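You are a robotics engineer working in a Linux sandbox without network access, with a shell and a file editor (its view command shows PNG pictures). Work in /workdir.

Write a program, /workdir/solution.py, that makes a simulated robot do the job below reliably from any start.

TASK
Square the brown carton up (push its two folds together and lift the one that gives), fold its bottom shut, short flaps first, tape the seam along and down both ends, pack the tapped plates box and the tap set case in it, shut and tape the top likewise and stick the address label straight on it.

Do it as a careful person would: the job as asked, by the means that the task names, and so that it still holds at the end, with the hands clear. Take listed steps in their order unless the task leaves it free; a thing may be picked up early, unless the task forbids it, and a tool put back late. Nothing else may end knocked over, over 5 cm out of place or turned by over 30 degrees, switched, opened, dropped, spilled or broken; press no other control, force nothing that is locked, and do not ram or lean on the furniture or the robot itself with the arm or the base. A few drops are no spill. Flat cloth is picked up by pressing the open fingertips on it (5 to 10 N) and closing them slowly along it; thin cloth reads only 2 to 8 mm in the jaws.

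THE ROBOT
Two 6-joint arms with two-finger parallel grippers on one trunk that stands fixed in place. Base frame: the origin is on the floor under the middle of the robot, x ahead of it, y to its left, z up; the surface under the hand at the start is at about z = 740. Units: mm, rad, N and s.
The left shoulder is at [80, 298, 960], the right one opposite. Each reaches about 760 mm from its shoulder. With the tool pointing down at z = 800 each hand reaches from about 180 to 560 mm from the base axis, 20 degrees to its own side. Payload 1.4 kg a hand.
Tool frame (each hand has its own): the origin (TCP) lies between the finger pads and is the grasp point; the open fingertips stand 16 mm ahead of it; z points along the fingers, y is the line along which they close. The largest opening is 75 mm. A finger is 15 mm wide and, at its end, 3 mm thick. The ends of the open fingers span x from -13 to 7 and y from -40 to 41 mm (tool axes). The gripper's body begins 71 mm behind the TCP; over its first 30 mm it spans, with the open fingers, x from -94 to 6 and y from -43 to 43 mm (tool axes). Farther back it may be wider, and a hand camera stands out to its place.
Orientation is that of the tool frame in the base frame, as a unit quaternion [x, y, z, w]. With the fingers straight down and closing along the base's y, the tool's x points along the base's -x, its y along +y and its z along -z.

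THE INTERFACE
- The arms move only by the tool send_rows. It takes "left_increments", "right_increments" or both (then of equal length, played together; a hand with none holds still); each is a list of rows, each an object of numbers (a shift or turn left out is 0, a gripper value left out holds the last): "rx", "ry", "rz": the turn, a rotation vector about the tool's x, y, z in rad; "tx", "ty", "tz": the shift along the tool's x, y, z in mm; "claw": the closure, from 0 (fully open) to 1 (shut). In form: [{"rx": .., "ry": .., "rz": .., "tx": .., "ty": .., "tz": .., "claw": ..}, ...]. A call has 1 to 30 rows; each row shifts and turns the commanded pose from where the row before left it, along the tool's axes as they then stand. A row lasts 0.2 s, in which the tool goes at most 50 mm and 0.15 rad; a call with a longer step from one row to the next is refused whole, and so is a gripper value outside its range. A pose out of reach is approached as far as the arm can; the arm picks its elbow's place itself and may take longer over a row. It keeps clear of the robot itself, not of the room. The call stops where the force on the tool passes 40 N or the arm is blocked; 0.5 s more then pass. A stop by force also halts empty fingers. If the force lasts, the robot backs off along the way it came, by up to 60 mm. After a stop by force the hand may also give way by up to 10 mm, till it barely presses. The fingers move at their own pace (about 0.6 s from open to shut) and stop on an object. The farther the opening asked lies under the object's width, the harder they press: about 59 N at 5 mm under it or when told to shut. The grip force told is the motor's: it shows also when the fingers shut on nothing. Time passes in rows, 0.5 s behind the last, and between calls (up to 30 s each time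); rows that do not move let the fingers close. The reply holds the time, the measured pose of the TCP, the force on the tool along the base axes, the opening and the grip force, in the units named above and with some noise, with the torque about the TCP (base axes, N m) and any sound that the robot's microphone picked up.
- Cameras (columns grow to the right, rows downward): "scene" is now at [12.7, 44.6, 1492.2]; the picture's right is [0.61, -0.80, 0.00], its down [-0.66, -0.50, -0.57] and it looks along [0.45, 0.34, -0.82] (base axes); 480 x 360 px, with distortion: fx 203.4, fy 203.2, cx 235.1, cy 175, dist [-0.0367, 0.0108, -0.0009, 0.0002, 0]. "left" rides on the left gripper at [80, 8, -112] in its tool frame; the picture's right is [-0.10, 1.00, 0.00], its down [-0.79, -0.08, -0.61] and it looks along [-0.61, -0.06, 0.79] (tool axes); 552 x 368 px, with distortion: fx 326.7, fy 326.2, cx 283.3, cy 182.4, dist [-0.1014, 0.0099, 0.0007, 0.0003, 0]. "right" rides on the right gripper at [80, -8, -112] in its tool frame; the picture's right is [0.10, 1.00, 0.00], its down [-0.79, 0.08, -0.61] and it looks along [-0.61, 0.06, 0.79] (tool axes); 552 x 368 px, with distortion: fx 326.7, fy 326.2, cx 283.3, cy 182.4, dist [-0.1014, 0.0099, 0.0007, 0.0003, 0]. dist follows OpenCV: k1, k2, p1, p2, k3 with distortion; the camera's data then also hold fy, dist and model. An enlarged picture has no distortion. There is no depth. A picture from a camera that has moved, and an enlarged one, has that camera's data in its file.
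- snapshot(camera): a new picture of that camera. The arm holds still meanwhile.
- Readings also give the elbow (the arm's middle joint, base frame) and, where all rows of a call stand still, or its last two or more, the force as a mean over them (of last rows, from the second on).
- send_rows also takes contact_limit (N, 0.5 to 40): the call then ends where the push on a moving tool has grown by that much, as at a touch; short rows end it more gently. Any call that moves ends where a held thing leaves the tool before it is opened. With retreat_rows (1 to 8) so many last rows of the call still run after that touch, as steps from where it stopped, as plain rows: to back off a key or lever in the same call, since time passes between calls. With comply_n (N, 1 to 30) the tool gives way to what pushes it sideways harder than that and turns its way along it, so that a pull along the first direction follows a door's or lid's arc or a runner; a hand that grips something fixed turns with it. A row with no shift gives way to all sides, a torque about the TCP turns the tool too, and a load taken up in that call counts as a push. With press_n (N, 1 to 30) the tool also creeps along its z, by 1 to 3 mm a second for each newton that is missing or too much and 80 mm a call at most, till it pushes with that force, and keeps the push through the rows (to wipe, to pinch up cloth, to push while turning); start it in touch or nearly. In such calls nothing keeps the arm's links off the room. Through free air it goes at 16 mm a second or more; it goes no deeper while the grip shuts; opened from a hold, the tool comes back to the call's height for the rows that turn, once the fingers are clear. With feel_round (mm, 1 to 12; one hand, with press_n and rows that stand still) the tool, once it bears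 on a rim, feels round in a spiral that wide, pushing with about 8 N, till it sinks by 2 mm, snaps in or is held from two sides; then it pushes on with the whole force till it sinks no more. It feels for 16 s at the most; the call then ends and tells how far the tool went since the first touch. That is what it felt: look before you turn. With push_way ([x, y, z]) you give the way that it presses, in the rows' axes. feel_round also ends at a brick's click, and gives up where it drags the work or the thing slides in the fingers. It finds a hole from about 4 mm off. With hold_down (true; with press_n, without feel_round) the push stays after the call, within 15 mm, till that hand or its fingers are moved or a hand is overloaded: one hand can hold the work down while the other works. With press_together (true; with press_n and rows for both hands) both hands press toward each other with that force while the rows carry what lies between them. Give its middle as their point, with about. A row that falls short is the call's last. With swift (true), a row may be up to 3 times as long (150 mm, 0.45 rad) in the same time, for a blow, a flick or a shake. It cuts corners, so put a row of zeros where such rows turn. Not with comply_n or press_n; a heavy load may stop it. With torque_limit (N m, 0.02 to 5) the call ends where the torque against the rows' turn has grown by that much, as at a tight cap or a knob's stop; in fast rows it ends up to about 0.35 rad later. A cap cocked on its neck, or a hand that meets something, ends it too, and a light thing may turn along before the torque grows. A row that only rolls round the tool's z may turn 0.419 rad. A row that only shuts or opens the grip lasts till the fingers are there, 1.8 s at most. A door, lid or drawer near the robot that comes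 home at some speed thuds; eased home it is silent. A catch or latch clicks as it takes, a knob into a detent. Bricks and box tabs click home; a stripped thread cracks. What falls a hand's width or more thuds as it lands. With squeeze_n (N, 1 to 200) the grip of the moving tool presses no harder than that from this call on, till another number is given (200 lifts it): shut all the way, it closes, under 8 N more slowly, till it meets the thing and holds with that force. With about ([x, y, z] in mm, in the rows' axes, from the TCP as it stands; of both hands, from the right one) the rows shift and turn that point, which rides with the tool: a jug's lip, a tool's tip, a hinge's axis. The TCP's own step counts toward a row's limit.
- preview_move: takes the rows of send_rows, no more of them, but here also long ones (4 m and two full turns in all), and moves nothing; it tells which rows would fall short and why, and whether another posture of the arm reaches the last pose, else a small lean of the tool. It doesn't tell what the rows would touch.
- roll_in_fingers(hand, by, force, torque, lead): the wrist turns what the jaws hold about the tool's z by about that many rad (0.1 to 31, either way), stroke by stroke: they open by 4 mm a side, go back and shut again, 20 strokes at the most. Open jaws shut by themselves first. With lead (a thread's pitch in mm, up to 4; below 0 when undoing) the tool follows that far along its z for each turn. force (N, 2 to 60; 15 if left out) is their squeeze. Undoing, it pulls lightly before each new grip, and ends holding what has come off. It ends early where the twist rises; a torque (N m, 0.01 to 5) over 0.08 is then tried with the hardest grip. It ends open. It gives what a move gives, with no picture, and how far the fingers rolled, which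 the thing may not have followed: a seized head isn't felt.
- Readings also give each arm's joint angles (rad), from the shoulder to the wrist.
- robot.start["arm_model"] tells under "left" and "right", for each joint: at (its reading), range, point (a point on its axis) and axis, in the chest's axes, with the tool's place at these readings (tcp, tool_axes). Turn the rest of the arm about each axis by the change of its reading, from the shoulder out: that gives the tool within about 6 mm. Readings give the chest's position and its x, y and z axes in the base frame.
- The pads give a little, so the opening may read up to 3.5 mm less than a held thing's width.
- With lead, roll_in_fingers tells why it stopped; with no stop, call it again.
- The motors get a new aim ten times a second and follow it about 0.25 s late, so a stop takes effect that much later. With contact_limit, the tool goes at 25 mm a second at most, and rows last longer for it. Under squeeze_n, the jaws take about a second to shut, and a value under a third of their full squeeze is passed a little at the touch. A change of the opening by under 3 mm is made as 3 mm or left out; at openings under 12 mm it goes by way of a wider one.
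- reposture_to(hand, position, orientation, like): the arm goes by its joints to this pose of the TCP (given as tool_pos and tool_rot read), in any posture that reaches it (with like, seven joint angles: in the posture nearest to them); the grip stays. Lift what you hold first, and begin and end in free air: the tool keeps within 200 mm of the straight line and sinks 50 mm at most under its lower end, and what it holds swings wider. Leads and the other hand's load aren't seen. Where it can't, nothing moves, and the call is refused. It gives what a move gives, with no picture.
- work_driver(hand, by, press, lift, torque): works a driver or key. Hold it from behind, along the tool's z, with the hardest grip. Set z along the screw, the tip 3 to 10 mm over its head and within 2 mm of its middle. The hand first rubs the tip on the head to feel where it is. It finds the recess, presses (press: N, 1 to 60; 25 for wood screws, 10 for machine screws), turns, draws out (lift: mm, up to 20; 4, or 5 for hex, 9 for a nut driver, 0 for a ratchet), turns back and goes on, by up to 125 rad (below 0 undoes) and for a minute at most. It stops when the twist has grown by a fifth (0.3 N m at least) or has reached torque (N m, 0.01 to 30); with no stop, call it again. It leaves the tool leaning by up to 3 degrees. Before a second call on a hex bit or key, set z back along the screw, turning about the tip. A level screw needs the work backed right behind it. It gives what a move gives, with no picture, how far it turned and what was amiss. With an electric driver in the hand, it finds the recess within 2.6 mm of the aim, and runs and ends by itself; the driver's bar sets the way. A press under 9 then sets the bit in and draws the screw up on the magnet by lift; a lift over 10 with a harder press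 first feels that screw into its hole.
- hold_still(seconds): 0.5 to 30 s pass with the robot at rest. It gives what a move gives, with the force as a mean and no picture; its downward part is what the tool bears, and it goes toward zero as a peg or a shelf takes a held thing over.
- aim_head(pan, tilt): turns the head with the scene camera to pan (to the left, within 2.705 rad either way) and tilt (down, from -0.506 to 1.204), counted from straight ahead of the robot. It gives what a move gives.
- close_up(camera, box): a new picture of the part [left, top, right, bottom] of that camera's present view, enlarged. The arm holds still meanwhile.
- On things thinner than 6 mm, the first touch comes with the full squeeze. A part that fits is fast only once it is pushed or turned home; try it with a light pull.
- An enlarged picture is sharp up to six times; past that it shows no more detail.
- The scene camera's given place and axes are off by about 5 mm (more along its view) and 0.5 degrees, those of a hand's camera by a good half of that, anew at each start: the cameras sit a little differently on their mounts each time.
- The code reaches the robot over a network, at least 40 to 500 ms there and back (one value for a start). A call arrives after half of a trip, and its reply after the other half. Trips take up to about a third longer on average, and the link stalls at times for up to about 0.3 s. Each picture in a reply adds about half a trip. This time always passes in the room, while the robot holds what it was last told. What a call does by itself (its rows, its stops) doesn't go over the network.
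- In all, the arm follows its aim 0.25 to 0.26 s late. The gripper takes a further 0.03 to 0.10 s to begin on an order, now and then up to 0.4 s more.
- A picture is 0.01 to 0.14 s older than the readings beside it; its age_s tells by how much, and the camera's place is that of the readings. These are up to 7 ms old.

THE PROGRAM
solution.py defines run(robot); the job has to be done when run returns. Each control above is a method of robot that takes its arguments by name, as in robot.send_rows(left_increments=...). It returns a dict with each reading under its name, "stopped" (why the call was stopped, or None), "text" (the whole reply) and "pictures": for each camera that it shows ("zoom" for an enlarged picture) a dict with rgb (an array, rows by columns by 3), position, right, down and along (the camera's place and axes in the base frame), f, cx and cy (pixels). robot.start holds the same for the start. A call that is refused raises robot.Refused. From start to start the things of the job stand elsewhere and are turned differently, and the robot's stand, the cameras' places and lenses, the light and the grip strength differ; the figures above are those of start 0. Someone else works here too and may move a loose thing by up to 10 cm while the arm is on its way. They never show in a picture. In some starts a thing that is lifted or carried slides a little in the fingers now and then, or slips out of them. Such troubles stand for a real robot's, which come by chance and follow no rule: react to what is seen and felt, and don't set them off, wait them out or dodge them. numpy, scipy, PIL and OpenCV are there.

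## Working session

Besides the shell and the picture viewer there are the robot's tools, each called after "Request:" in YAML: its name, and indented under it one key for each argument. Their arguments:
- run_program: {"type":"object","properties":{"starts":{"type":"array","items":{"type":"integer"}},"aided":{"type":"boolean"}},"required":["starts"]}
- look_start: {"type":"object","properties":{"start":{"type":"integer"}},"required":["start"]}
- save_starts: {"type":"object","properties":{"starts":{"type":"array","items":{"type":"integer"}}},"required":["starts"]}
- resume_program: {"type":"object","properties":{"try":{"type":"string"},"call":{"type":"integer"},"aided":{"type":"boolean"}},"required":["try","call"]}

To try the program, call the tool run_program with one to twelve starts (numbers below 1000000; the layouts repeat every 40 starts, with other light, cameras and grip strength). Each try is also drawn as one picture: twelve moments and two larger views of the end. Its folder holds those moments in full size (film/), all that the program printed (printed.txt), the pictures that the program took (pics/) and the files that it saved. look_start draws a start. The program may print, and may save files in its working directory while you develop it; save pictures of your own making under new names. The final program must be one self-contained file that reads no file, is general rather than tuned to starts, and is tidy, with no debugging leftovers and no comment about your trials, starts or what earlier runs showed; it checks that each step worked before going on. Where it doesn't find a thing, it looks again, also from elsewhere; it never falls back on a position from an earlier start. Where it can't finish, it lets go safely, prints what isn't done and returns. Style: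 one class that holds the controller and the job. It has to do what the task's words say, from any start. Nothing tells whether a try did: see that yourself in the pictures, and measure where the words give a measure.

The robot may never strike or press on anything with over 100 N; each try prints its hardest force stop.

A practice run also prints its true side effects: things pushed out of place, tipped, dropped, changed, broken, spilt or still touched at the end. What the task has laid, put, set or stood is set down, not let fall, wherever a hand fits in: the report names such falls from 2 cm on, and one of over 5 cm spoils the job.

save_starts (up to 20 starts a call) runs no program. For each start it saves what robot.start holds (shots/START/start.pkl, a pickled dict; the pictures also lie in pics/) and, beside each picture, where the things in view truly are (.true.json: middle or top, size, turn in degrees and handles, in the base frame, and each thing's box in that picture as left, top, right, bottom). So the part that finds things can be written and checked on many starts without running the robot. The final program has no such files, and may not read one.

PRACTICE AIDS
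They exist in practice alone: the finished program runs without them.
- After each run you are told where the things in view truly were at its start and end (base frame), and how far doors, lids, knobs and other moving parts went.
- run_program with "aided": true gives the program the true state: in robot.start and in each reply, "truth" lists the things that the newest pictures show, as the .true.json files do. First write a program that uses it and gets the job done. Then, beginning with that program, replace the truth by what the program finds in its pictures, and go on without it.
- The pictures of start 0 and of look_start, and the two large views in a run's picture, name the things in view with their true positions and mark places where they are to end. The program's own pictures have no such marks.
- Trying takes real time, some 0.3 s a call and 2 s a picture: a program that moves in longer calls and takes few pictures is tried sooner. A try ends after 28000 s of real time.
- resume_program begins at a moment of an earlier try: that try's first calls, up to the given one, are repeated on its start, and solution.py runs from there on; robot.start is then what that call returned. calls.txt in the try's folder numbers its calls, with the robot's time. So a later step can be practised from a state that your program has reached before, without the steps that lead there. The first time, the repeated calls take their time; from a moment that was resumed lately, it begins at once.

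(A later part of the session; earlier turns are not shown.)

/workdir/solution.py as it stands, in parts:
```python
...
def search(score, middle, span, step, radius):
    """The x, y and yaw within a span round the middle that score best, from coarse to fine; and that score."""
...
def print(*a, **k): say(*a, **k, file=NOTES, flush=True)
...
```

Request:
run_program:
  starts: [144,150,151,152,153,154,155,157,158,159,160,161]
  aided: true

```text
start 144: the program ran to its end; ended at 1520 s after 760 calls; force stops 0; side effects: none; picture: runs/127_start144/film.png
truly, at the start (base frame, mm): brown carton middle [426.0, 21.0, 742.0], turned -85.0 degrees; tapped plates box middle [397.0, 213.0, 762.0], turned -55.0 degrees; brown carton inside top [387.0, 17.0, 813.0], turned -85.0 degrees; tap set case middle [535.0, 334.0, 754.0], turned 124.0 degrees; address label middle [676.0, 302.0, 815.0], turned -67.0 degrees; brown carton front bottom flap middle [345.0, 14.0, 742.0], turned to 0.0 degrees (shut 90.0, open 0.0); brown carton back bottom flap middle [357.0, -126.0, 751.0], turned to 0.0 degrees (shut 90.0, open 0.0); brown carton left bottom flap middle [346.0, 44.0, 748.0], turned to 0.0 degrees (shut 90.0, open 0.0); brown carton back wall middle [438.0, -118.0, 751.0], turned to 178.0 degrees (shut 90.0, open 0.0); brown carton left wall middle [423.0, 51.0, 748.0], turned to 2.0 degrees (shut 90.0, open 0.0); brown carton left top flap middle [501.0, 58.0, 748.0], turned to 0.0 degrees (shut 90.0, open 0.0); brown carton front top flap middle [507.0, 28.0, 742.0], turned to 0.0 degrees (shut 90.0, open 0.0); brown carton back top flap middle [519.0, -111.0, 751.0], turned to 0.0 degrees (shut 90.0, open 0.0); thick washer middle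 [263.0, 501.0, 774.0], turned 0.0 degrees; knurled thumb nut middle [263.0, 558.0, 773.0], turned 0.0 degrees; jig parts board middle [233.0, 615.0, 759.0], turned 0.0 degrees
truly, at the end (base frame, mm): brown carton middle [456.0, 27.0, 787.0], turned -34.0 degrees; tapped plates box middle [383.0, -49.0, 769.0], turned -36.0 degrees; address label middle [432.0, -12.0, 835.0], turned -123.0 degrees
truly, parts that move: brown carton front bottom flap turns from 90 (shut) to 0 (open) degrees: 0 at the start, 0 to 90.5 on the way, 90 at the end; brown carton back bottom flap turns from 90 (shut) to 0 (open) degrees: 0 at the start, 0 to 90.4 on the way, 90 at the end; brown carton left bottom flap turns from 90 (shut) to 0 (open) degrees: 0 at the start, -0.8 to 100.4 on the way, 89.7 at the end; brown carton back wall turns from 90 (shut) to 0 (open) degrees: 178 at the start, 45 to 178 on the way, 92.6 at the end; brown carton left wall turns from 90 (shut) to 0 (open) degrees: 2 at the start, 2 to 135 on the way, 87.4 at the end; brown carton left top flap turns from 90 (shut) to 0 (open) degrees: 0 at the start, -0.6 to 99 on the way, 90 at the end; brown carton front top flap turns from 90 (shut) to 0 (open) degrees: 0 at the start, -1.1 to 90.4 on the way, 90.3 at the end; brown carton back top flap turns from 90 (shut) to 0 (open) degrees: 0 at the start, -1.2 to 90.5 on the way, 90.2 at the end
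DONE []

start 150: the program ran to its end; ended at 1340 s after 711 calls; force stops 0; side effects: none; picture: runs/127_start150/film.png
truly, at the start (base frame, mm): brown carton middle [431.0, -74.0, 742.0], turned -67.0 degrees; tapped plates box middle [481.0, 139.0, 762.0], turned 31.0 degrees; brown carton inside top [394.0, -90.0, 813.0], turned -67.0 degrees; tap set case middle [491.0, 290.0, 754.0], turned -149.0 degrees; address label middle [679.0, 188.0, 815.0], turned -102.0 degrees; brown carton left bottom flap middle [348.0, -77.0, 748.0], turned to 0.0 degrees (shut 90.0, open 0.0); brown carton front bottom flap middle [356.0, -106.0, 742.0], turned to 0.0 degrees (shut 90.0, open 0.0); brown carton left wall middle [419.0, -47.0, 748.0], turned to 2.0 degrees (shut 90.0, open 0.0); thick washer middle [213.0, 451.0, 774.0], turned 0.0 degrees; brown carton back bottom flap middle [411.0, -235.0, 751.0], turned to 0.0 degrees (shut 90.0, open 0.0); brown carton left top flap middle [490.0, -16.0, 748.0], turned to 0.0 degrees (shut 90.0, open 0.0); brown carton back wall middle [486.0, -203.0, 751.0], turned to 178.0 degrees (shut 90.0, open 0.0); brown carton front top flap middle [505.0, -42.0, 742.0], turned to 0.0 degrees (shut 90.0, open 0.0); brown carton back top flap middle [560.0, -171.0, 751.0], turned to 0.0 degrees (shut 90.0, open 0.0); label feeder middle [705.0, 183.0, 777.0], turned -102.0 degrees; jig parts board middle [183.0, 565.0, 759.0], turned 0.0 degrees
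truly, at the end (base frame, mm): brown carton middle [456.0, 23.0, 787.0], turned -35.0 degrees; tapped plates box middle [381.0, -49.0, 769.0], turned -34.0 degrees; address label middle [430.0, -16.0, 835.0], turned -125.0 degrees
truly, parts that move: brown carton left bottom flap turns from 90 (shut) to 0 (open) degrees: 0 at the start, -0.8 to 100.5 on the way, 89.7 at the end; brown carton front bottom flap turns from 90 (shut) to 0 (open) degrees: 0 at the start, 0 to 90.4 on the way, 90 at the end; brown carton left wall turns from 90 (shut) to 0 (open) degrees: 2 at the start, 2 to 135 on the way, 88.1 at the end; brown carton back bottom flap turns from 90 (shut) to 0 (open) degrees: 0 at the start, 0 to 90.4 on the way, 90 at the end; brown carton left top flap turns from 90 (shut) to 0 (open) degrees: 0 at the start, -0.3 to 98.1 on the way, 90 at the end; brown carton back wall turns from 90 (shut) to 0 (open) degrees: 178 at the start, 45 to 178 on the way, 91.9 at the end; brown carton front top flap turns from 90 (shut) to 0 (open) degrees: 0 at the start, -1 to 90.4 on the way, 90.3 at the end; brown carton back top flap turns from 90 (shut) to 0 (open) degrees: 0 at the start, -0.8 to 90.4 on the way, 90.2 at the end
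DONE []

start 151: the program ran to its end; ended at 1413 s after 738 calls; force stops 0; side effects: none; picture: runs/127_start151/film.png
truly, at the start (base frame, mm): brown carton middle [405.0, -69.0, 742.0], turned -105.0 degrees; tapped plates box middle [358.0, 169.0, 762.0], turned 101.0 degrees; brown carton inside top [367.0, -59.0, 813.0], turned -105.0 degrees; tap set case middle [482.0, 253.0, 754.0], turned 79.0 degrees; address label middle [592.0, 267.0, 815.0], turned -107.0 degrees; brown carton back bottom flap middle [291.0, -183.0, 751.0], turned to 0.0 degrees (shut 90.0, open 0.0); brown carton front bottom flap middle [327.0, -48.0, 742.0], turned to 0.0 degrees (shut 90.0, open 0.0); brown carton left bottom flap middle [338.0, -20.0, 748.0], turned to 0.0 degrees (shut 90.0, open 0.0); brown carton back wall middle [369.0, -204.0, 751.0], turned to 178.0 degrees (shut 90.0, open 0.0); brown carton left wall middle [413.0, -40.0, 748.0], turned to 2.0 degrees (shut 90.0, open 0.0); brown carton back top flap middle [448.0, -225.0, 751.0], turned to 0.0 degrees (shut 90.0, open 0.0); brown carton front top flap middle [484.0, -90.0, 742.0], turned to 0.0 degrees (shut 90.0, open 0.0); brown carton left top flap middle [488.0, -60.0, 748.0], turned to 0.0 degrees (shut 90.0, open 0.0); red tape gun middle [466.0, -372.0, 769.0], turned 6.0 degrees; label feeder middle [617.0, 259.0, 777.0], turned -107.0 degrees; leaflet middle [691.0, -80.0, 873.0], turned -90.0 degrees
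truly, at the end (base frame, mm): brown carton middle [451.0, 18.0, 787.0], turned -38.0 degrees; tapped plates box middle [375.0, -51.0, 769.0], turned 140.0 degrees; address label middle [422.0, -20.0, 835.0], turned -128.0 degrees
truly, parts that move: brown carton back bottom flap turns from 90 (shut) to 0 (open) degrees: 0 at the start, -1.7 to 90.4 on the way, 90 at the end; brown carton front bottom flap turns from 90 (shut) to 0 (open) degrees: 0 at the start, 0 to 90.4 on the way, 90 at the end; brown carton left bottom flap turns from 90 (shut) to 0 (open) degrees: 0 at the start, -2.1 to 100.1 on the way, 89.7 at the end; brown carton back wall turns from 90 (shut) to 0 (open) degrees: 178 at the start, 45 to 178 on the way, 92.7 at the end; brown carton left wall turns from 90 (shut) to 0 (open) degrees: 2 at the start, 2 to 135 on the way, 87.3 at the end; brown carton back top flap turns from 90 (shut) to 0 (open) degrees: 0 at the start, -0.6 to 90.4 on the way, 90.2 at the end; brown carton front top flap turns from 90 (shut) to 0 (open) degrees: 0 at the start, -0.6 to 90.4 on the way, 90.3 at the end; brown carton left top flap turns from 90 (shut) to 0 (open) degrees: 0 at the start, -0.6 to 98.1 on the way, 90 at the end
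DONE []

start 152: the program ran to its end; ended at 1781 s after 825 calls; force stops 0; side effects: none; picture: runs/127_start152/film.png
truly, at the start (base frame, mm): brown carton middle [443.0, -79.0, 742.0], turned -93.0 degrees; tapped plates box middle [546.0, 145.0, 762.0], turned -173.0 degrees; brown carton inside top [404.0, -78.0, 813.0], turned -93.0 degrees; tap set case middle [375.0, 164.0, 754.0], turned 176.0 degrees; address label middle [549.0, 287.0, 815.0], turned -100.0 degrees; brown carton left bottom flap middle [367.0, -46.0, 748.0], turned to 0.0 degrees (shut 90.0, open 0.0); brown carton front bottom flap middle [362.0, -76.0, 742.0], turned to 0.0 degrees (shut 90.0, open 0.0); brown carton back bottom flap middle [355.0, -215.0, 751.0], turned to 0.0 degrees (shut 90.0, open 0.0); brown carton left wall middle [445.0, -49.0, 748.0], turned to 2.0 degrees (shut 90.0, open 0.0); brown carton back wall middle [437.0, -219.0, 751.0], turned to 178.0 degrees (shut 90.0, open 0.0); brown carton left top flap middle [522.0, -53.0, 748.0], turned to 0.0 degrees (shut 90.0, open 0.0); brown carton front top flap middle [524.0, -83.0, 742.0], turned to 0.0 degrees (shut 90.0, open 0.0); brown carton back top flap middle [518.0, -223.0, 751.0], turned to 0.0 degrees (shut 90.0, open 0.0); label feeder middle [574.0, 282.0, 777.0], turned -100.0 degrees; thick washer middle [213.0, 451.0, 774.0], turned 0.0 degrees
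truly, at the end (base frame, mm): brown carton middle [446.0, 28.0, 787.0], turned -35.0 degrees; tapped plates box middle [371.0, -44.0, 769.0], turned 146.0 degrees; address label middle [418.0, -13.0, 835.0], turned -124.0 degrees
truly, parts that move: brown carton left bottom flap turns from 90 (shut) to 0 (open) degrees: 0 at the start, -0.9 to 100.1 on the way, 89.7 at the end; brown carton front bottom flap turns from 90 (shut) to 0 (open) degrees: 0 at the start, 0 to 90.4 on the way, 90 at the end; brown carton back bottom flap turns from 90 (shut) to 0 (open) degrees: 0 at the start, 0 to 90.4 on the way, 90 at the end; brown carton left wall turns from 90 (shut) to 0 (open) degrees: 2 at the start, 2 to 135 on the way, 87.7 at the end; brown carton back wall turns from 90 (shut) to 0 (open) degrees: 178 at the start, 45 to 178 on the way, 92.3 at the end; brown carton left top flap turns from 90 (shut) to 0 (open) degrees: 0 at the start, -0.2 to 97.7 on the way, 90 at the end; brown carton front top flap turns from 90 (shut) to 0 (open) degrees: 0 at the start, -0.9 to 90.4 on the way, 90.3 at the end; brown carton back top flap turns from 90 (shut) to 0 (open) degrees: 0 at the start, -0.3 to 90.4 on the way, 90.2 at the end
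DONE ['2#153 stopped in row 1 (left hand): the held thing ', '2#206 stopped in row 6 (left hand): the held thing ']

start 153: the program ran to its end; ended at 1331 s after 726 calls; force stops 0; side effects: none; picture: runs/127_start153/film.png
truly, at the start (base frame, mm): brown carton middle [453.0, -34.0, 742.0], turned -93.0 degrees; tapped plates box middle [282.0, 164.0, 762.0], turned -86.0 degrees; brown carton inside top [413.0, -33.0, 813.0], turned -93.0 degrees; tap set case middle [470.0, 175.0, 754.0], turned 17.0 degrees; address label middle [544.0, 307.0, 815.0], turned -60.0 degrees; brown carton back bottom flap middle [365.0, -170.0, 751.0], turned to 0.0 degrees (shut 90.0, open 0.0); brown carton front bottom flap middle [372.0, -31.0, 742.0], turned to 0.0 degrees (shut 90.0, open 0.0); brown carton left bottom flap middle [377.0, -1.0, 748.0], turned to 0.0 degrees (shut 90.0, open 0.0); brown carton back wall middle [447.0, -174.0, 751.0], turned to 178.0 degrees (shut 90.0, open 0.0); brown carton left wall middle [454.0, -4.0, 748.0], turned to 2.0 degrees (shut 90.0, open 0.0); label feeder middle [567.0, 320.0, 777.0], turned -60.0 degrees; brown carton back top flap middle [528.0, -178.0, 751.0], turned to 0.0 degrees (shut 90.0, open 0.0); brown carton front top flap middle [534.0, -38.0, 742.0], turned to 0.0 degrees (shut 90.0, open 0.0); brown carton left top flap middle [532.0, -8.0, 748.0], turned to 0.0 degrees (shut 90.0, open 0.0); red tape gun middle [439.0, -386.0, 769.0], turned 13.0 degrees; leaflet middle [667.0, -8.0, 873.0], turned -92.0 degrees
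truly, at the end (base frame, mm): brown carton middle [435.0, 28.0, 787.0], turned -35.0 degrees; tapped plates box middle [359.0, -47.0, 769.0], turned -33.0 degrees; address label middle [410.0, -10.0, 835.0], turned -124.0 degrees
truly, parts that move: brown carton back bottom flap turns from 90 (shut) to 0 (open) degrees: 0 at the start, 0 to 90.4 on the way, 90 at the end; brown carton front bottom flap turns from 90 (shut) to 0 (open) degrees: 0 at the start, 0 to 90.4 on the way, 90 at the end; brown carton left bottom flap turns from 90 (shut) to 0 (open) degrees: 0 at the start, -1.6 to 100.4 on the way, 89.7 at the end; brown carton back wall turns from 90 (shut) to 0 (open) degrees: 178 at the start, 45 to 178 on the way, 92 at the end; brown carton left wall turns from 90 (shut) to 0 (open) degrees: 2 at the start, 2 to 135 on the way, 88 at the end; brown carton back top flap turns from 90 (shut) to 0 (open) degrees: 0 at the start, -1.3 to 90.4 on the way, 90.2 at the end; brown carton front top flap turns from 90 (shut) to 0 (open) degrees: 0 at the start, -0.7 to 90.4 on the way, 90.3 at the end; brown carton left top flap turns from 90 (shut) to 0 (open) degrees: 0 at the start, -0.2 to 97.5 on the way, 90 at the end
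DONE []

start 154: the program ran to its end; ended at 1316 s after 781 calls; force stops 0; side effects: none; picture: runs/127_start154/film.png
truly, at the start (base frame, mm): brown carton middle [438.0, -79.0, 742.0], turned -78.0 degrees; tapped plates box middle [409.0, 122.0, 762.0], turned 3.0 degrees; brown carton inside top [400.0, -87.0, 813.0], turned -78.0 degrees; tap set case middle [545.0, 220.0, 754.0], turned -35.0 degrees; address label middle [672.0, 189.0, 815.0], turned -98.0 degrees; brown carton left bottom flap middle [356.0, -66.0, 748.0], turned to 0.0 degrees (shut 90.0, open 0.0); brown carton front bottom flap middle [359.0, -96.0, 742.0], turned to 0.0 degrees (shut 90.0, open 0.0); brown carton left wall middle [432.0, -49.0, 748.0], turned to 2.0 degrees (shut 90.0, open 0.0); brown carton left top flap middle [508.0, -33.0, 748.0], turned to 0.0 degrees (shut 90.0, open 0.0); brown carton back bottom flap middle [388.0, -233.0, 751.0], turned to 0.0 degrees (shut 90.0, open 0.0); brown carton front top flap middle [518.0, -62.0, 742.0], turned to 0.0 degrees (shut 90.0, open 0.0); brown carton back wall middle [468.0, -215.0, 751.0], turned to 178.0 degrees (shut 90.0, open 0.0); label feeder middle [698.0, 186.0, 777.0], turned -98.0 degrees; brown carton back top flap middle [547.0, -198.0, 751.0], turned to 0.0 degrees (shut 90.0, open 0.0)
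truly, at the end (base frame, mm): brown carton middle [443.0, 20.0, 787.0], turned -35.0 degrees; tapped plates box middle [367.0, -49.0, 769.0], turned -37.0 degrees; address label middle [416.0, -17.0, 835.0], turned -125.0 degrees
truly, parts that move: brown carton left bottom flap turns from 90 (shut) to 0 (open) degrees: 0 at the start, -1.1 to 101.1 on the way, 89.7 at the end; brown carton front bottom flap turns from 90 (shut) to 0 (open) degrees: 0 at the start, 0 to 90.4 on the way, 90 at the end; brown carton left wall turns from 90 (shut) to 0 (open) degrees: 2 at the start, 2 to 135 on the way, 87.9 at the end; brown carton left top flap turns from 90 (shut) to 0 (open) degrees: 0 at the start, -0.6 to 97.2 on the way, 90 at the end; brown carton back bottom flap turns from 90 (shut) to 0 (open) degrees: 0 at the start, 0 to 90.4 on the way, 90 at the end; brown carton front top flap turns from 90 (shut) to 0 (open) degrees: 0 at the start, -0.1 to 90.4 on the way, 90.3 at the end; brown carton back wall turns from 90 (shut) to 0 (open) degrees: 178 at the start, 45 to 178 on the way, 92.1 at the end; brown carton back top flap turns from 90 (shut) to 0 (open) degrees: 0 at the start, -0.4 to 90.4 on the way, 90.2 at the end
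DONE ['2#155 stopped in row 12 (left hand): the held thing', '14#623 stopped in row 3 (right hand): the held thing']

start 155: the program ran to its end; ended at 1340 s after 727 calls; force stops 0; side effects: none; picture: runs/127_start155/film.png
truly, at the start (base frame, mm): brown carton middle [488.0, -13.0, 742.0], turned -95.0 degrees; tapped plates box middle [401.0, 207.0, 762.0], turned -28.0 degrees; brown carton inside top [448.0, -9.0, 813.0], turned -95.0 degrees; tap set case middle [437.0, 341.0, 754.0], turned -80.0 degrees; address label middle [604.0, 230.0, 815.0], turned -103.0 degrees; brown carton back bottom flap middle [395.0, -145.0, 751.0], turned to 0.0 degrees (shut 90.0, open 0.0); brown carton front bottom flap middle [407.0, -5.0, 742.0], turned to 0.0 degrees (shut 90.0, open 0.0); brown carton left bottom flap middle [413.0, 24.0, 748.0], turned to 0.0 degrees (shut 90.0, open 0.0); brown carton back wall middle [476.0, -152.0, 751.0], turned to 178.0 degrees (shut 90.0, open 0.0); brown carton left wall middle [490.0, 17.0, 748.0], turned to 2.0 degrees (shut 90.0, open 0.0); thick washer middle [213.0, 501.0, 774.0], turned 0.0 degrees; label feeder middle [630.0, 224.0, 777.0], turned -103.0 degrees; brown carton back top flap middle [557.0, -159.0, 751.0], turned to 0.0 degrees (shut 90.0, open 0.0); brown carton left top flap middle [568.0, 11.0, 748.0], turned to 0.0 degrees (shut 90.0, open 0.0); brown carton front top flap middle [569.0, -20.0, 742.0], turned to 0.0 degrees (shut 90.0, open 0.0)
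truly, at the end (base frame, mm): brown carton middle [450.0, 16.0, 787.0], turned -37.0 degrees; tapped plates box middle [372.0, -55.0, 769.0], turned -40.0 degrees; address label middle [423.0, -24.0, 835.0], turned -127.0 degrees
truly, parts that move: brown carton back bottom flap turns from 90 (shut) to 0 (open) degrees: 0 at the start, 0 to 90.4 on the way, 90 at the end; brown carton front bottom flap turns from 90 (shut) to 0 (open) degrees: 0 at the start, 0 to 90.4 on the way, 90 at the end; brown carton left bottom flap turns from 90 (shut) to 0 (open) degrees: 0 at the start, -1.1 to 100.5 on the way, 89.7 at the end; brown carton back wall turns from 90 (shut) to 0 (open) degrees: 178 at the start, 45 to 178 on the way, 92.7 at the end; brown carton left wall turns from 90 (shut) to 0 (open) degrees: 2 at the start, 2 to 135 on the way, 87.3 at the end; brown carton back top flap turns from 90 (shut) to 0 (open) degrees: 0 at the start, -0.9 to 90.4 on the way, 90.2 at the end; brown carton left top flap turns from 90 (shut) to 0 (open) degrees: 0 at the start, -0.5 to 98.3 on the way, 90 at the end; brown carton front top flap turns from 90 (shut) to 0 (open) degrees: 0 at the start, -1.5 to 90.4 on the way, 90.3 at the end
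DONE []

start 157: the program ran to its end; ended at 1312 s after 717 calls; force stops 0; side effects: none; picture: runs/127_start157/film.png
truly, at the start (base frame, mm): brown carton middle [466.0, -56.0, 742.0], turned -81.0 degrees; tapped plates box middle [420.0, 230.0, 762.0], turned 42.0 degrees; brown carton inside top [427.0, -62.0, 813.0], turned -81.0 degrees; tap set case middle [570.0, 163.0, 754.0], turned -148.0 degrees; address label middle [700.0, 211.0, 815.0], turned -94.0 degrees; brown carton left bottom flap middle [385.0, -38.0, 748.0], turned to 0.0 degrees (shut 90.0, open 0.0); brown carton front bottom flap middle [386.0, -69.0, 742.0], turned to 0.0 degrees (shut 90.0, open 0.0); brown carton back bottom flap middle [408.0, -207.0, 751.0], turned to 0.0 degrees (shut 90.0, open 0.0); brown carton left wall middle [461.0, -26.0, 748.0], turned to 2.0 degrees (shut 90.0, open 0.0); brown carton back wall middle [489.0, -194.0, 751.0], turned to 178.0 degrees (shut 90.0, open 0.0); brown carton left top flap middle [538.0, -13.0, 748.0], turned to 0.0 degrees (shut 90.0, open 0.0); brown carton front top flap middle [546.0, -42.0, 742.0], turned to 0.0 degrees (shut 90.0, open 0.0); brown carton back top flap middle [569.0, -181.0, 751.0], turned to 0.0 degrees (shut 90.0, open 0.0); thick washer middle [263.0, 451.0, 774.0], turned 0.0 degrees; label feeder middle [726.0, 209.0, 777.0], turned -94.0 degrees
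truly, at the end (base frame, mm): brown carton middle [443.0, 24.0, 787.0], turned -35.0 degrees; tapped plates box middle [367.0, -49.0, 769.0], turned -34.0 degrees; address label middle [416.0, -14.0, 835.0], turned -124.0 degrees
truly, parts that move: brown carton left bottom flap turns from 90 (shut) to 0 (open) degrees: 0 at the start, -1.6 to 101.4 on the way, 89.7 at the end; brown carton front bottom flap turns from 90 (shut) to 0 (open) degrees: 0 at the start, 0 to 90.4 on the way, 90 at the end; brown carton back bottom flap turns from 90 (shut) to 0 (open) degrees: 0 at the start, -0.3 to 90.4 on the way, 90 at the end; brown carton left wall turns from 90 (shut) to 0 (open) degrees: 2 at the start, 2 to 135 on the way, 87.3 at the end; brown carton back wall turns from 90 (shut) to 0 (open) degrees: 178 at the start, 45 to 178 on the way, 92.7 at the end; brown carton left top flap turns from 90 (shut) to 0 (open) degrees: 0 at the start, -0.7 to 97.3 on the way, 90 at the end; brown carton front top flap turns from 90 (shut) to 0 (open) degrees: 0 at the start, -0.7 to 90.4 on the way, 90.3 at the end; brown carton back top flap turns from 90 (shut) to 0 (open) degrees: 0 at the start, -0.9 to 90.4 on the way, 90.2 at the end
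DONE []

start 158: the program ran to its end; ended at 1404 s after 732 calls; force stops 0; side effects: none; picture: runs/127_start158/film.png
truly, at the start (base frame, mm): brown carton middle [498.0, -33.0, 742.0], turned -89.0 degrees; tapped plates box middle [370.0, 148.0, 762.0], turned 14.0 degrees; brown carton inside top [458.0, -34.0, 813.0], turned -89.0 degrees; tap set case middle [439.0, 279.0, 754.0], turned -104.0 degrees; address label middle [622.0, 282.0, 815.0], turned -95.0 degrees; brown carton front bottom flap middle [416.0, -35.0, 742.0], turned to 0.0 degrees (shut 90.0, open 0.0); brown carton left bottom flap middle [419.0, -4.0, 748.0], turned to 0.0 degrees (shut 90.0, open 0.0); brown carton back bottom flap middle [420.0, -175.0, 751.0], turned to 0.0 degrees (shut 90.0, open 0.0); brown carton left wall middle [497.0, -3.0, 748.0], turned to 2.0 degrees (shut 90.0, open 0.0); brown carton back wall middle [501.0, -173.0, 751.0], turned to 178.0 degrees (shut 90.0, open 0.0); brown carton left top flap middle [574.0, -1.0, 748.0], turned to 0.0 degrees (shut 90.0, open 0.0); brown carton front top flap middle [579.0, -31.0, 742.0], turned to 0.0 degrees (shut 90.0, open 0.0); thick washer middle [213.0, 501.0, 774.0], turned 0.0 degrees; brown carton back top flap middle [582.0, -171.0, 751.0], turned to 0.0 degrees (shut 90.0, open 0.0); red tape gun middle [494.0, -363.0, 769.0], turned 0.0 degrees
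truly, at the end (base frame, mm): brown carton middle [455.0, 20.0, 787.0], turned -36.0 degrees; tapped plates box middle [378.0, -49.0, 769.0], turned -39.0 degrees; address label middle [427.0, -20.0, 835.0], turned -126.0 degrees
truly, parts that move: brown carton front bottom flap turns from 90 (shut) to 0 (open) degrees: 0 at the start, 0 to 90.5 on the way, 90 at the end; brown carton left bottom flap turns from 90 (shut) to 0 (open) degrees: 0 at the start, -0.6 to 100.7 on the way, 89.7 at the end; brown carton back bottom flap turns from 90 (shut) to 0 (open) degrees: 0 at the start, 0 to 90.4 on the way, 90 at the end; brown carton left wall turns from 90 (shut) to 0 (open) degrees: 2 at the start, 2 to 135 on the way, 87.3 at the end; brown carton back wall turns from 90 (shut) to 0 (open) degrees: 178 at the start, 45 to 178 on the way, 92.7 at the end; brown carton left top flap turns from 90 (shut) to 0 (open) degrees: 0 at the start, 0 to 98.2 on the way, 90 at the end; brown carton front top flap turns from 90 (shut) to 0 (open) degrees: 0 at the start, -0.3 to 90.4 on the way, 90.3 at the end; brown carton back top flap turns from 90 (shut) to 0 (open) degrees: 0 at the start, -0.9 to 90.4 on the way, 90.2 at the end
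DONE []

start 159: the program ran to its end; ended at 1445 s after 755 calls; force stops 0; side effects: none; picture: runs/127_start159/film.png
truly, at the start (base frame, mm): brown carton middle [368.0, -28.0, 742.0], turned -88.0 degrees; tapped plates box middle [314.0, 229.0, 762.0], turned -92.0 degrees; brown carton inside top [329.0, -29.0, 813.0], turned -88.0 degrees; tap set case middle [470.0, 169.0, 754.0], turned 40.0 degrees; address label middle [526.0, 324.0, 815.0], turned -87.0 degrees; brown carton front bottom flap middle [287.0, -31.0, 742.0], turned to 0.0 degrees (shut 90.0, open 0.0); brown carton back bottom flap middle [291.0, -171.0, 751.0], turned to 0.0 degrees (shut 90.0, open 0.0); brown carton left bottom flap middle [290.0, -1.0, 748.0], turned to 0.0 degrees (shut 90.0, open 0.0); brown carton back wall middle [373.0, -168.0, 751.0], turned to 178.0 degrees (shut 90.0, open 0.0); brown carton left wall middle [367.0, 2.0, 748.0], turned to 2.0 degrees (shut 90.0, open 0.0); brown carton front top flap middle [450.0, -26.0, 742.0], turned to 0.0 degrees (shut 90.0, open 0.0); brown carton left top flap middle [445.0, 4.0, 748.0], turned to 0.0 degrees (shut 90.0, open 0.0); brown carton back top flap middle [454.0, -166.0, 751.0], turned to 0.0 degrees (shut 90.0, open 0.0); label feeder middle [552.0, 325.0, 777.0], turned -87.0 degrees; leaflet middle [671.0, 3.0, 873.0], turned -94.0 degrees; red tape gun middle [442.0, -378.0, 769.0], turned 4.0 degrees
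truly, at the end (base frame, mm): brown carton middle [440.0, 22.0, 787.0], turned -35.0 degrees; tapped plates box middle [363.0, -49.0, 769.0], turned -34.0 degrees; address label middle [414.0, -18.0, 835.0], turned -125.0 degrees
truly, parts that move: brown carton front bottom flap turns from 90 (shut) to 0 (open) degrees: 0 at the start, 0 to 90.3 on the way, 90 at the end; brown carton back bottom flap turns from 90 (shut) to 0 (open) degrees: 0 at the start, 0 to 90.4 on the way, 90 at the end; brown carton left bottom flap turns from 90 (shut) to 0 (open) degrees: 0 at the start, -1.8 to 99.2 on the way, 89.7 at the end; brown carton back wall turns from 90 (shut) to 0 (open) degrees: 178 at the start, 45 to 178 on the way, 92.1 at the end; brown carton left wall turns from 90 (shut) to 0 (open) degrees: 2 at the start, 2 to 135 on the way, 87.9 at the end; brown carton front top flap turns from 90 (shut) to 0 (open) degrees: 0 at the start, -0.3 to 90.4 on the way, 90.3 at the end; brown carton left top flap turns from 90 (shut) to 0 (open) degrees: 0 at the start, -0.6 to 98 on the way, 90 at the end; brown carton back top flap turns from 90 (shut) to 0 (open) degrees: 0 at the start, -1.7 to 90.3 on the way, 90.2 at the end
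DONE []

start 160: the program ran to its end; ended at 1530 s after 774 calls; force stops 0; side effects: none; picture: runs/127_start160/film.png
truly, at the start (base frame, mm): brown carton middle [467.0, 84.0, 742.0], turned -106.0 degrees; tapped plates box middle [304.0, 335.0, 762.0], turned 59.0 degrees; brown carton inside top [429.0, 95.0, 813.0], turned -106.0 degrees; tap set case middle [484.0, 260.0, 754.0], turned 171.0 degrees; address label middle [638.0, 216.0, 815.0], turned -59.0 degrees; brown carton back bottom flap middle [350.0, -28.0, 751.0], turned to 0.0 degrees (shut 90.0, open 0.0); brown carton back wall middle [429.0, -51.0, 751.0], turned to 178.0 degrees (shut 90.0, open 0.0); brown carton left bottom flap middle [401.0, 134.0, 748.0], turned to 0.0 degrees (shut 90.0, open 0.0); brown carton front bottom flap middle [389.0, 106.0, 742.0], turned to 0.0 degrees (shut 90.0, open 0.0); brown carton left wall middle [475.0, 113.0, 748.0], turned to 2.0 degrees (shut 90.0, open 0.0); brown carton back top flap middle [507.0, -73.0, 751.0], turned to 0.0 degrees (shut 90.0, open 0.0); thick washer middle [213.0, 501.0, 774.0], turned 0.0 degrees; brown carton front top flap middle [545.0, 61.0, 742.0], turned to 0.0 degrees (shut 90.0, open 0.0); brown carton left top flap middle [550.0, 92.0, 748.0], turned to 0.0 degrees (shut 90.0, open 0.0); label feeder middle [660.0, 229.0, 777.0], turned -59.0 degrees; jig parts board middle [183.0, 615.0, 759.0], turned 0.0 degrees
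truly, at the end (base frame, mm): brown carton middle [453.0, 21.0, 787.0], turned -35.0 degrees; tapped plates box middle [378.0, -50.0, 769.0], turned -37.0 degrees; tap set case middle [412.0, 5.0, 761.0], turned 143.0 degrees; address label middle [429.0, -19.0, 835.0], turned -125.0 degrees
truly, parts that move: brown carton back bottom flap turns from 90 (shut) to 0 (open) degrees: 0 at the start, 0 to 90.4 on the way, 90 at the end; brown carton back wall turns from 90 (shut) to 0 (open) degrees: 178 at the start, 45 to 178 on the way, 92.6 at the end; brown carton left bottom flap turns from 90 (shut) to 0 (open) degrees: 0 at the start, -0.9 to 101.2 on the way, 89.7 at the end; brown carton front bottom flap turns from 90 (shut) to 0 (open) degrees: 0 at the start, 0 to 90.4 on the way, 90 at the end; brown carton left wall turns from 90 (shut) to 0 (open) degrees: 2 at the start, 2 to 135 on the way, 87.4 at the end; brown carton back top flap turns from 90 (shut) to 0 (open) degrees: 0 at the start, -0.1 to 90.4 on the way, 90.2 at the end; brown carton front top flap turns from 90 (shut) to 0 (open) degrees: 0 at the start, -1 to 90.4 on the way, 90.3 at the end; brown carton left top flap turns from 90 (shut) to 0 (open) degrees: 0 at the start, 0 to 98.7 on the way, 90 at the end
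DONE ['11#512 stopped in row 11 (left hand): the held thing']

start 161: the program ran to its end; ended at 1421 s after 789 calls; force stops 0; side effects: none; picture: runs/127_start161/film.png
truly, at the start (base frame, mm): brown carton middle [423.0, -47.0, 742.0], turned -80.0 degrees; tapped plates box middle [333.0, 189.0, 762.0], turned -58.0 degrees; brown carton inside top [384.0, -54.0, 813.0], turned -80.0 degrees; tap set case middle [476.0, 280.0, 754.0], turned -118.0 degrees; address label middle [607.0, 229.0, 815.0], turned -92.0 degrees; brown carton left bottom flap middle [342.0, -30.0, 748.0], turned to 0.0 degrees (shut 90.0, open 0.0); brown carton front bottom flap middle [343.0, -61.0, 742.0], turned to 0.0 degrees (shut 90.0, open 0.0); brown carton left wall middle [418.0, -17.0, 748.0], turned to 2.0 degrees (shut 90.0, open 0.0); brown carton back bottom flap middle [366.0, -199.0, 751.0], turned to 0.0 degrees (shut 90.0, open 0.0); brown carton back wall middle [447.0, -185.0, 751.0], turned to 178.0 degrees (shut 90.0, open 0.0); brown carton left top flap middle [495.0, -5.0, 748.0], turned to 0.0 degrees (shut 90.0, open 0.0); brown carton front top flap middle [503.0, -34.0, 742.0], turned to 0.0 degrees (shut 90.0, open 0.0); brown carton back top flap middle [527.0, -172.0, 751.0], turned to 0.0 degrees (shut 90.0, open 0.0); red tape gun middle [432.0, -355.0, 769.0], turned 13.0 degrees; label feeder middle [633.0, 228.0, 777.0], turned -92.0 degrees; leaflet middle [695.0, -73.0, 873.0], turned -91.0 degrees
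truly, at the end (base frame, mm): brown carton middle [443.0, 19.0, 787.0], turned -36.0 degrees; tapped plates box middle [366.0, -55.0, 769.0], turned -34.0 degrees; address label middle [416.0, -19.0, 835.0], turned -126.0 degrees
truly, parts that move: brown carton left bottom flap turns from 90 (shut) to 0 (open) degrees: 0 at the start, -1.7 to 100.6 on the way, 89.7 at the end; brown carton front bottom flap turns from 90 (shut) to 0 (open) degrees: 0 at the start, 0 to 90.4 on the way, 90 at the end; brown carton left wall turns from 90 (shut) to 0 (open) degrees: 2 at the start, 2 to 135 on the way, 87.3 at the end; brown carton back bottom flap turns from 90 (shut) to 0 (open) degrees: 0 at the start, 0 to 90.4 on the way, 90 at the end; brown carton back wall turns from 90 (shut) to 0 (open) degrees: 178 at the start, 45 to 178 on the way, 92.7 at the end; brown carton left top flap turns from 90 (shut) to 0 (open) degrees: 0 at the start, -0.6 to 97.9 on the way, 90 at the end; brown carton front top flap turns from 90 (shut) to 0 (open) degrees: 0 at the start, -2.3 to 90.4 on the way, 90.3 at the end; brown carton back top flap turns from 90 (shut) to 0 (open) degrees: 0 at the start, -1.5 to 90.4 on the way, 90.2 at the end
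DONE ['2#176 stopped in row 9 (left hand): the held thing ']
```

```bash
cd /workdir && cat tools/proof.py && python3 tools/proof.py 127 144 150 152 154 160 && for d in runs/127_*; do echo $d $(grep -c "tape" $d/notes.txt) $(tail -1 $d/notes.txt); done
```

```text
"""proof.py RUN [starts]: per start a row: bottom tape (scene, far end), packed, top tape (scene, far end), label"""
import glob,json,os,sys,cv2,numpy as np
dirs=sorted(glob.glob('/workdir/runs/%03d_*'%int(sys.argv[1])),key=lambda d:int(d.split('start')[1]))
if len(sys.argv)>2: dirs=[d for d in dirs if d.split('start')[1] in sys.argv[2:]]
rows=[]
for d in dirs:
    F=sorted(glob.glob(d+'/pics/*[a-z].json'),key=lambda f:int(os.path.basename(f).split('_')[0]));F=[f for f in F if 'true' not in f];J=[json.load(open(f)) for f in F]
    far=[k for k,(f,j) in enumerate(zip(F,J)) if k>75 and 'right' in f and j['along'][2]>-0.72 and j['position'][0]>420 and j['position'][1]>-340 and j['along'][1]>0.3]
    def oncarton(k):
        j=J[k]
        if 'zoom' not in F[k]: return False
        v=np.array([410,-35,830])-j['position'];z=v@j['along'];u,w=j['cx']+j['f']*(v@j['right'])/z,j['cy']+j['f']*(v@j['down'])/z
        return j['f']>400 and abs(u-240)<90 and abs(w-180)<110
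    lefts=[k for k,f in enumerate(F) if 'left' in f]
    packed=[k for k in range(lefts[-1],len(F)) if oncarton(k)][2]
    bottom=[k for k in far if k<packed][-1]
    label=[k for k in range(len(F)) if oncarton(k)][-2]
    ims=[cv2.resize(cv2.imread(F[k][:-5]+'.png'),(300,220),interpolation=cv2.INTER_AREA) for k in (bottom-1,bottom,packed,far[-1]-1,far[-1],label)]
    cv2.putText(ims[0],d.split('start')[1],(4,22),0,.8,(0,0,255),2);rows.append(np.hstack(ims))
cv2.imwrite('/workdir/view/a.png',np.vstack(rows))
runs/127_start144 0 calls 760 pics 190 cpu 59
runs/127_start150 0 calls 711 pics 185 cpu 57
runs/127_start151 0 calls 738 pics 194 cpu 58
runs/127_start152 0 calls 825 pics 263 cpu 97
runs/127_start153 0 calls 726 pics 189 cpu 60
runs/127_start154 1 calls 781 pics 231 cpu 82
runs/127_start155 0 calls 727 pics 197 cpu 59
runs/127_start157 0 calls 717 pics 187 cpu 58
runs/127_start158 0 calls 732 pics 194 cpu 56
runs/127_start159 0 calls 755 pics 225 cpu 75
runs/127_start160 0 calls 774 pics 225 cpu 75
runs/127_start161 0 calls 789 pics 230 cpu 65
```

View /workdir/view/a.png

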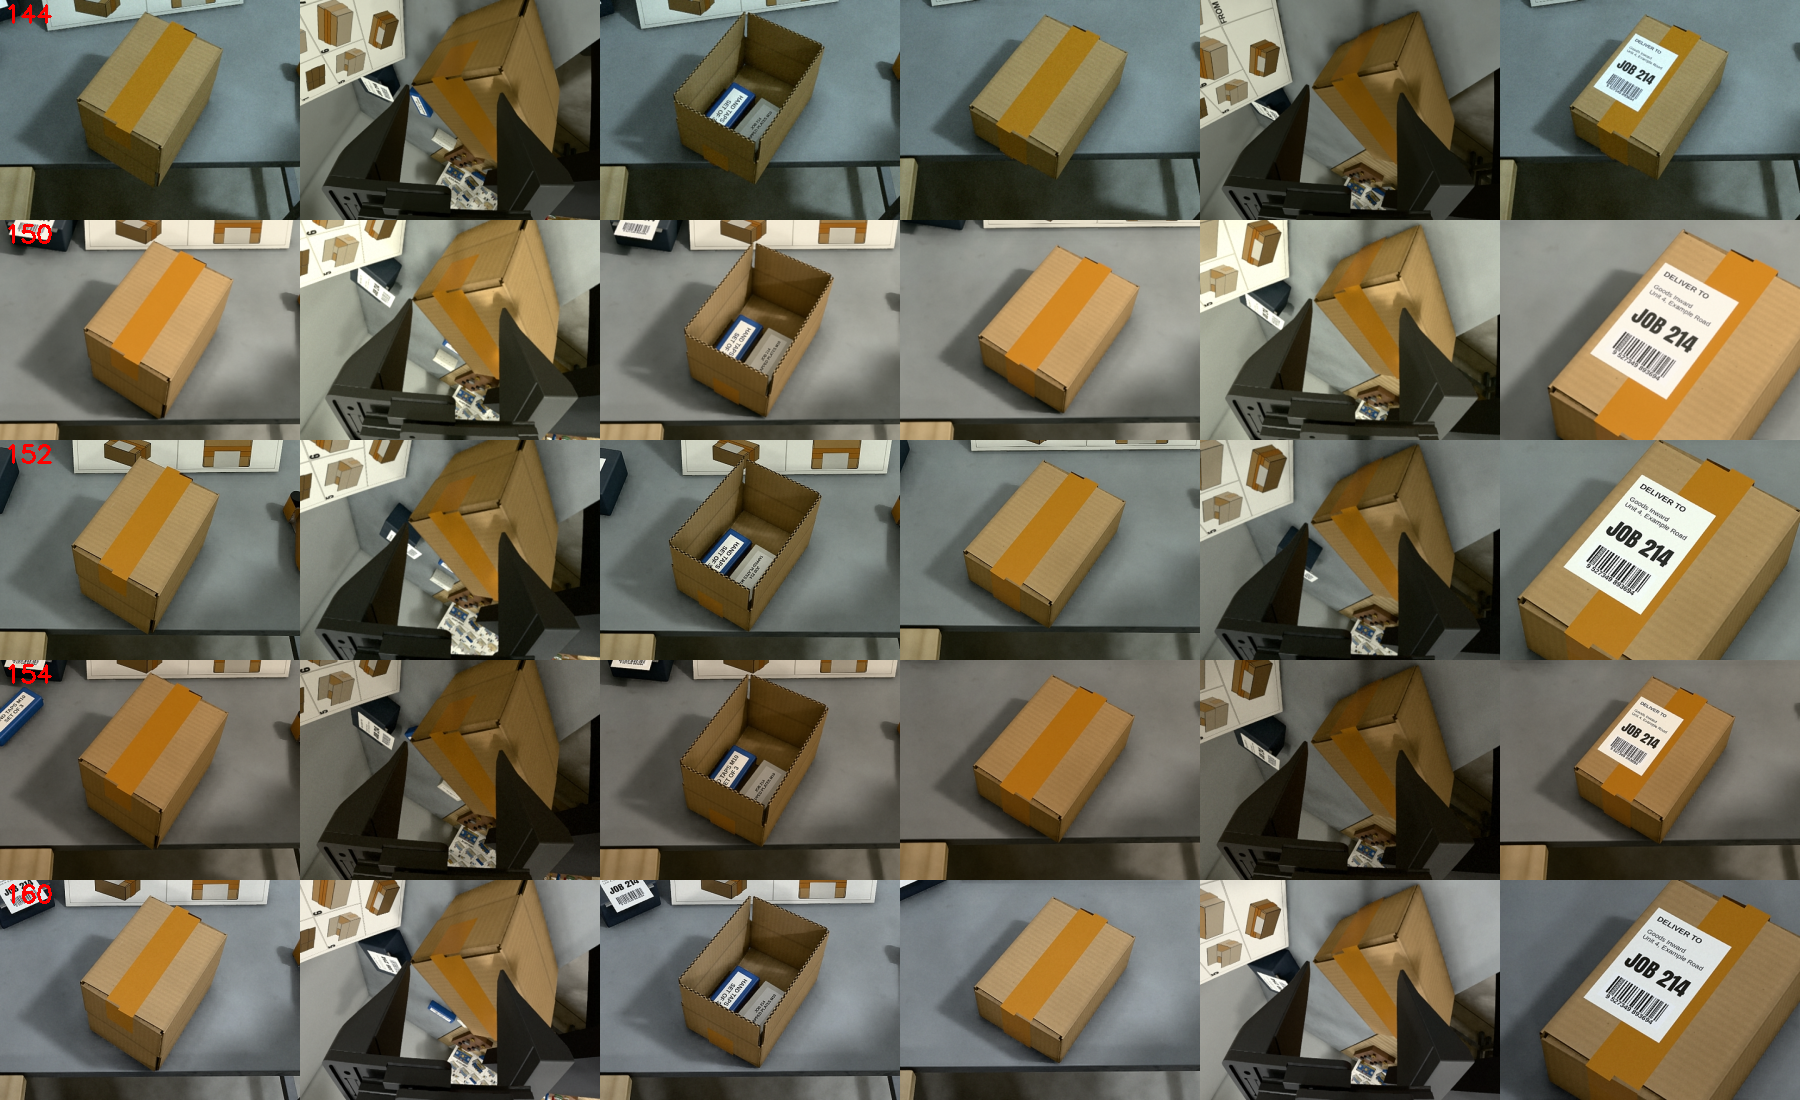

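```bash
cd /workdir && ./build final && wc -l solution.py && awk 'length>125{print FILENAME": "FNR" "length}' solution.py; python3 - <<'E'
import ast,re
s=open('/workdir/solution.py').read();t=ast.parse(s)
print('triple blanks',len(re.findall(r'\n\n\n\n',s)),'trailing',len(re.findall(r' +\n',s)))
names=set()
for n in ast.walk(t):
    if isinstance(n,(ast.FunctionDef,ast.ClassDef)): names.add(n.name)
    if isinstance(n,(ast.Import,ast.ImportFrom)): names|={(a.asname or a.name) for a in n.names}
    if isinstance(n,ast.Name) and isinstance(n.ctx,ast.Store): names.add(n.id)
    if isinstance(n,ast.Attribute) and isinstance(n.ctx,ast.Store): names.add(n.attr)
print('unused',[n for n in names if len(re.findall(r'\b%s\b'%n,s))<2])
for f in ast.walk(t):
    if isinstance(f,ast.FunctionDef):
        st={n.id for n in ast.walk(f) if isinstance(n,ast.Name) and isinstance(n.ctx,ast.Store)}|{a.arg for a in f.args.args};ld={n.id for n in ast.walk(f) if isinstance(n,ast.Name) and isinstance(n.ctx,ast.Load)}
        if st-ld-{'_','self'}: print(f.name,st-ld-{'_','self'})
print([l.strip() for l in s.split('\n') if re.search(r'open\(|truth|pickle|imwrite|print\(|sleep',l)])
E
grep -n "#" solution.py | cut -c1-150; sed -n 1,25p solution.py
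```

```text
2019 solution.py
triple blanks 0 trailing 0
unused ['__init__', 'run']
score {'step'}
["print(f'Trouble: {trouble}')", "print('Not done: ' + '; '.join(task for task, _ in steps) if steps else 'The carton is packed, taped and labelled.')"]
25:# Geometry
137:# The arms
142:STIFFNESS = vec(250, 250, 250, 14, 13, 9) * 1000  # of the motors, N mm a rad
143:SAG = np.radians(vec(0, 0.04, 0.04, 0.35, 0.35, 0)) / 1000  # of the links behind the motors, rad a N mm
247:# The things. Each has a state that begins with x, y and yaw.
257:LONG_REST = 53  # the fold to which a long flap springs back
258:# The carton's state goes on with its roll about its length (0 standing), its shear (88 when flat) and
259:# the folds of the flaps at the end that is up when it stands, and at the other.
304:# The gun's frame lies in its roller, with x along the handle and y toward the side of the roll.
308:# Of a gun that lies upside down, its side plate leaves only these red parts in view.
314:# Roll and nose angle of the gun at rest: on either side, on its back, or on its tape roll.
328:# An item's state goes on with its roll, its pitch and its lift off the table; these are some that a fall may leave.
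382:# How the hands meet the things
384:PACKED = {'tap set case': (30, 14), 'tapped plates box': (-28, -17)}  # place across the carton, lean of the hand
424:# Places along the seam, and how far across it the roller is steered there against the give of the wrist and the grip.
569:# Pictures
802:# How far things usually are from where they are read: six joints, or a shift and a turn.
862:# Where each thing is sought (middle and span of x, y and yaw), and the things that look like it.
881:        self.things = {}  # the state of each thing that stands on the table
882:        self.held = {}  # for a hand, the name of what it holds and the tool's pose in that thing's frame
883:        self.lifted = {}  # for a hand, its pose just after it took that thing up
885:        self.misleading = None  # balls on what would mislead a search for the carton by its colour
886:        self.contents = None  # how the carton looked inside before the present item
889:    # Readings and rows. All poses are true ones; only read_pose and sent are in the motors' terms.
992:    # Ways through free air
1095:    # Looking
1126:        shows_tape = name == 'gun' and on_edge(middle)  # which has much the colour of the carton
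1281:    # Picking and placing
1407:    # Squaring the carton
1428:            for name in sorted(ITEMS, key=lambda name: name in self.things):  # one that has fallen may hide the other
1506:    # Turning the carton
1623:    # Folding
1704:    # Taping
1867:    # Packing
1902:    # Labelling
1952:    # The job
"""Squares a flat carton up, tapes its bottom, packs two items, tapes its top and labels it.

Lengths are in mm, forces in N, joint angles in rad and all other angles in degrees.
A pose is a 4 x 4 matrix; a solid is a list of boxes, each a pose with its three half sizes.
"""
import itertools

import cv2
import numpy as np
from scipy.ndimage import (binary_dilation, binary_erosion, binary_fill_holes, binary_opening,
                           distance_transform_edt, map_coordinates)
from scipy.optimize import least_squares
from scipy.spatial.distance import cdist
from scipy.spatial.transform import Rotation

L, R = 'left', 'right'
SIDE = {L: 1, R: -1}
OTHER = {L: R, R: L}
TABLE = 740.0
AHEAD, LEFT, UP = np.eye(3)
CORNERS = np.array(list(itertools.product((-1, 1), repeat=3)))
EDGES = np.argwhere(np.triu(CORNERS @ CORNERS.T == 1))


# Geometry
```

```bash
cd /workdir && cat prog/80_pack.py prog/85_label.py
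```

```text
    # Packing

    def look_inside(self):
        """The shares of blue and of pale things in what the scene camera sees through the carton's opening."""
        state = self.find('carton')
        picture = self.view(corners(carton_solid(state)))
        red, _, blue = channels(picture, self.grey)
        opening = on_table(state, 2 * LONG_HINGE + FLAP), vec(HALF_WIDTH - 12, HALF_LENGTH - 12, 0)
        warmth = (red - blue)[silhouette(picture, [opening])]
        return vec(np.mean(warmth < -0.25), np.mean(abs(warmth) < 0.25))

    def is_fuller(self):
        return abs(self.look_inside() - self.contents).sum() > 0.04

    def pack(self, name):
        if name not in self.things and self.is_fuller():
            return
        self.at_work()
        self.contents = self.look_inside()
        grips = [item_grip(name, end, 15) for end in (0, 180)]
        state = self.find_item(name)
        if max(self.grip_room(L, name, state, grip) for grip in grips) < 8:
            self.park(name, balls_of(carton_solid(self.things['carton'])))
        self.pick(L, name, grips, ITEM_SQUEEZE)
        self.held[L] = name, grips[0]
        state = self.approach('carton', lambda state: {L: self.holding(L, in_carton(state, name, 180))}, None)
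        way = [eased(L, self.holding(L, in_carton(state, name, lift))) for lift in (180, 150, 120, 80, 40)]
        self.move({L: way}, 80)
        self.lower(L, in_carton(state, name))
        self.grip(L, self.opening(L) + 8)
        del self.held[L]
        self.move({L: way[::-1]}, 80)
        if not self.is_fuller():
            raise RuntimeError(f'the {name} is not in the carton')

    # Labelling

    def take_label(self):
        def near(state, grip, back=0, up=0):
            return frame('label', state) @ pose((-back, 0, up)) @ label_grip(*grip)

        def room(grip):
            poses = [near(state, grip, *by) for by in ((0, 0), (30, 8), (70, 100))]
            return min(self.room(L, poses, 30, self.obstacles('label') + TABLE_TOP), 14)

        state = self.find('label')
        grip = max(itertools.product(range(18, 51, 4), (1, -1)), key=room)
        state = self.approach('label', lambda state: {L: near(state, grip, 30, 8)}, 30)
        self.move({L: near(state, grip)}, 40)
        self.grip(L, 0)
        self.move({L: [near(state, grip, *by) for by in ((10, 4), (30, 18), (55, 50), (70, 100))]}, 40)
        self.held[L], self.lifted[L] = ('label', label_grip(-14, grip[1])), self.aim(L)

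    def stick_label(self):
        """Lays the label down from its far edge on, and holds it there while the fingers draw out from under it."""
        side = self.held[L][1][:3, 0] @ LEFT
        state = self.approach('carton', lambda state: {L: shifted(laying(state, side, 40), UP * 25)}, None)
        self.move({L: [laying(state, side, angle) for angle in range(40, -1, -8)]}, 30)
        self.travel(R, dabbing(state, -5, height=35), 0)
        self.move({R: dabbing(state, -5, force=7)}, 30)
        del self.held[L]
        self.move({L: [laying(state, side, 3)] * 4}, 30, {L: 14})
        self.move({L: [laying(state, side, 3, 35), laying(state, side, 30, 50)]}, 30)
        self.move({R: dabbing(state, -5, height=40)}, 80)
        self.misleading = np.r_[self.misleading, balls_of([(label_place(state), LABEL / 2 + (5, 5, 0))], 5)]

    def press_label(self):
        self.find('carton')
        state = self.approach('carton', lambda state: {R: dabbing(state, 0, height=40)}, 0)
        self.move({R: [dabbing(state, along, across, *dab) for across in (0, -25, 25)
                       for along in (10, 29, 48, -10, -29, -48) for dab in ((12, 0), (0, 8), (0, 8), (0, 8), (12, 0))]}, 60)
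        self.move({R: dabbing(state, -48, 25, 40)}, 80)
        place = label_place(self.find('carton'))
        middle = np.r_[place[:2, 3], bearing(place[:, 0])]
        seen, fit = find_bright(self.view(corners([(place, LABEL / 2)])), (pose(UP * place[2, 3]), LABEL / 2),
                                middle, (30, 30, 25))
        if fit < 0.45 or abs(seen[2] - middle[2]) > 6:
            raise RuntimeError('the label is not straight on the carton')

    def label(self):
        if L not in self.held:
            self.at_work()
            self.take_label()
        self.stick_label()
```

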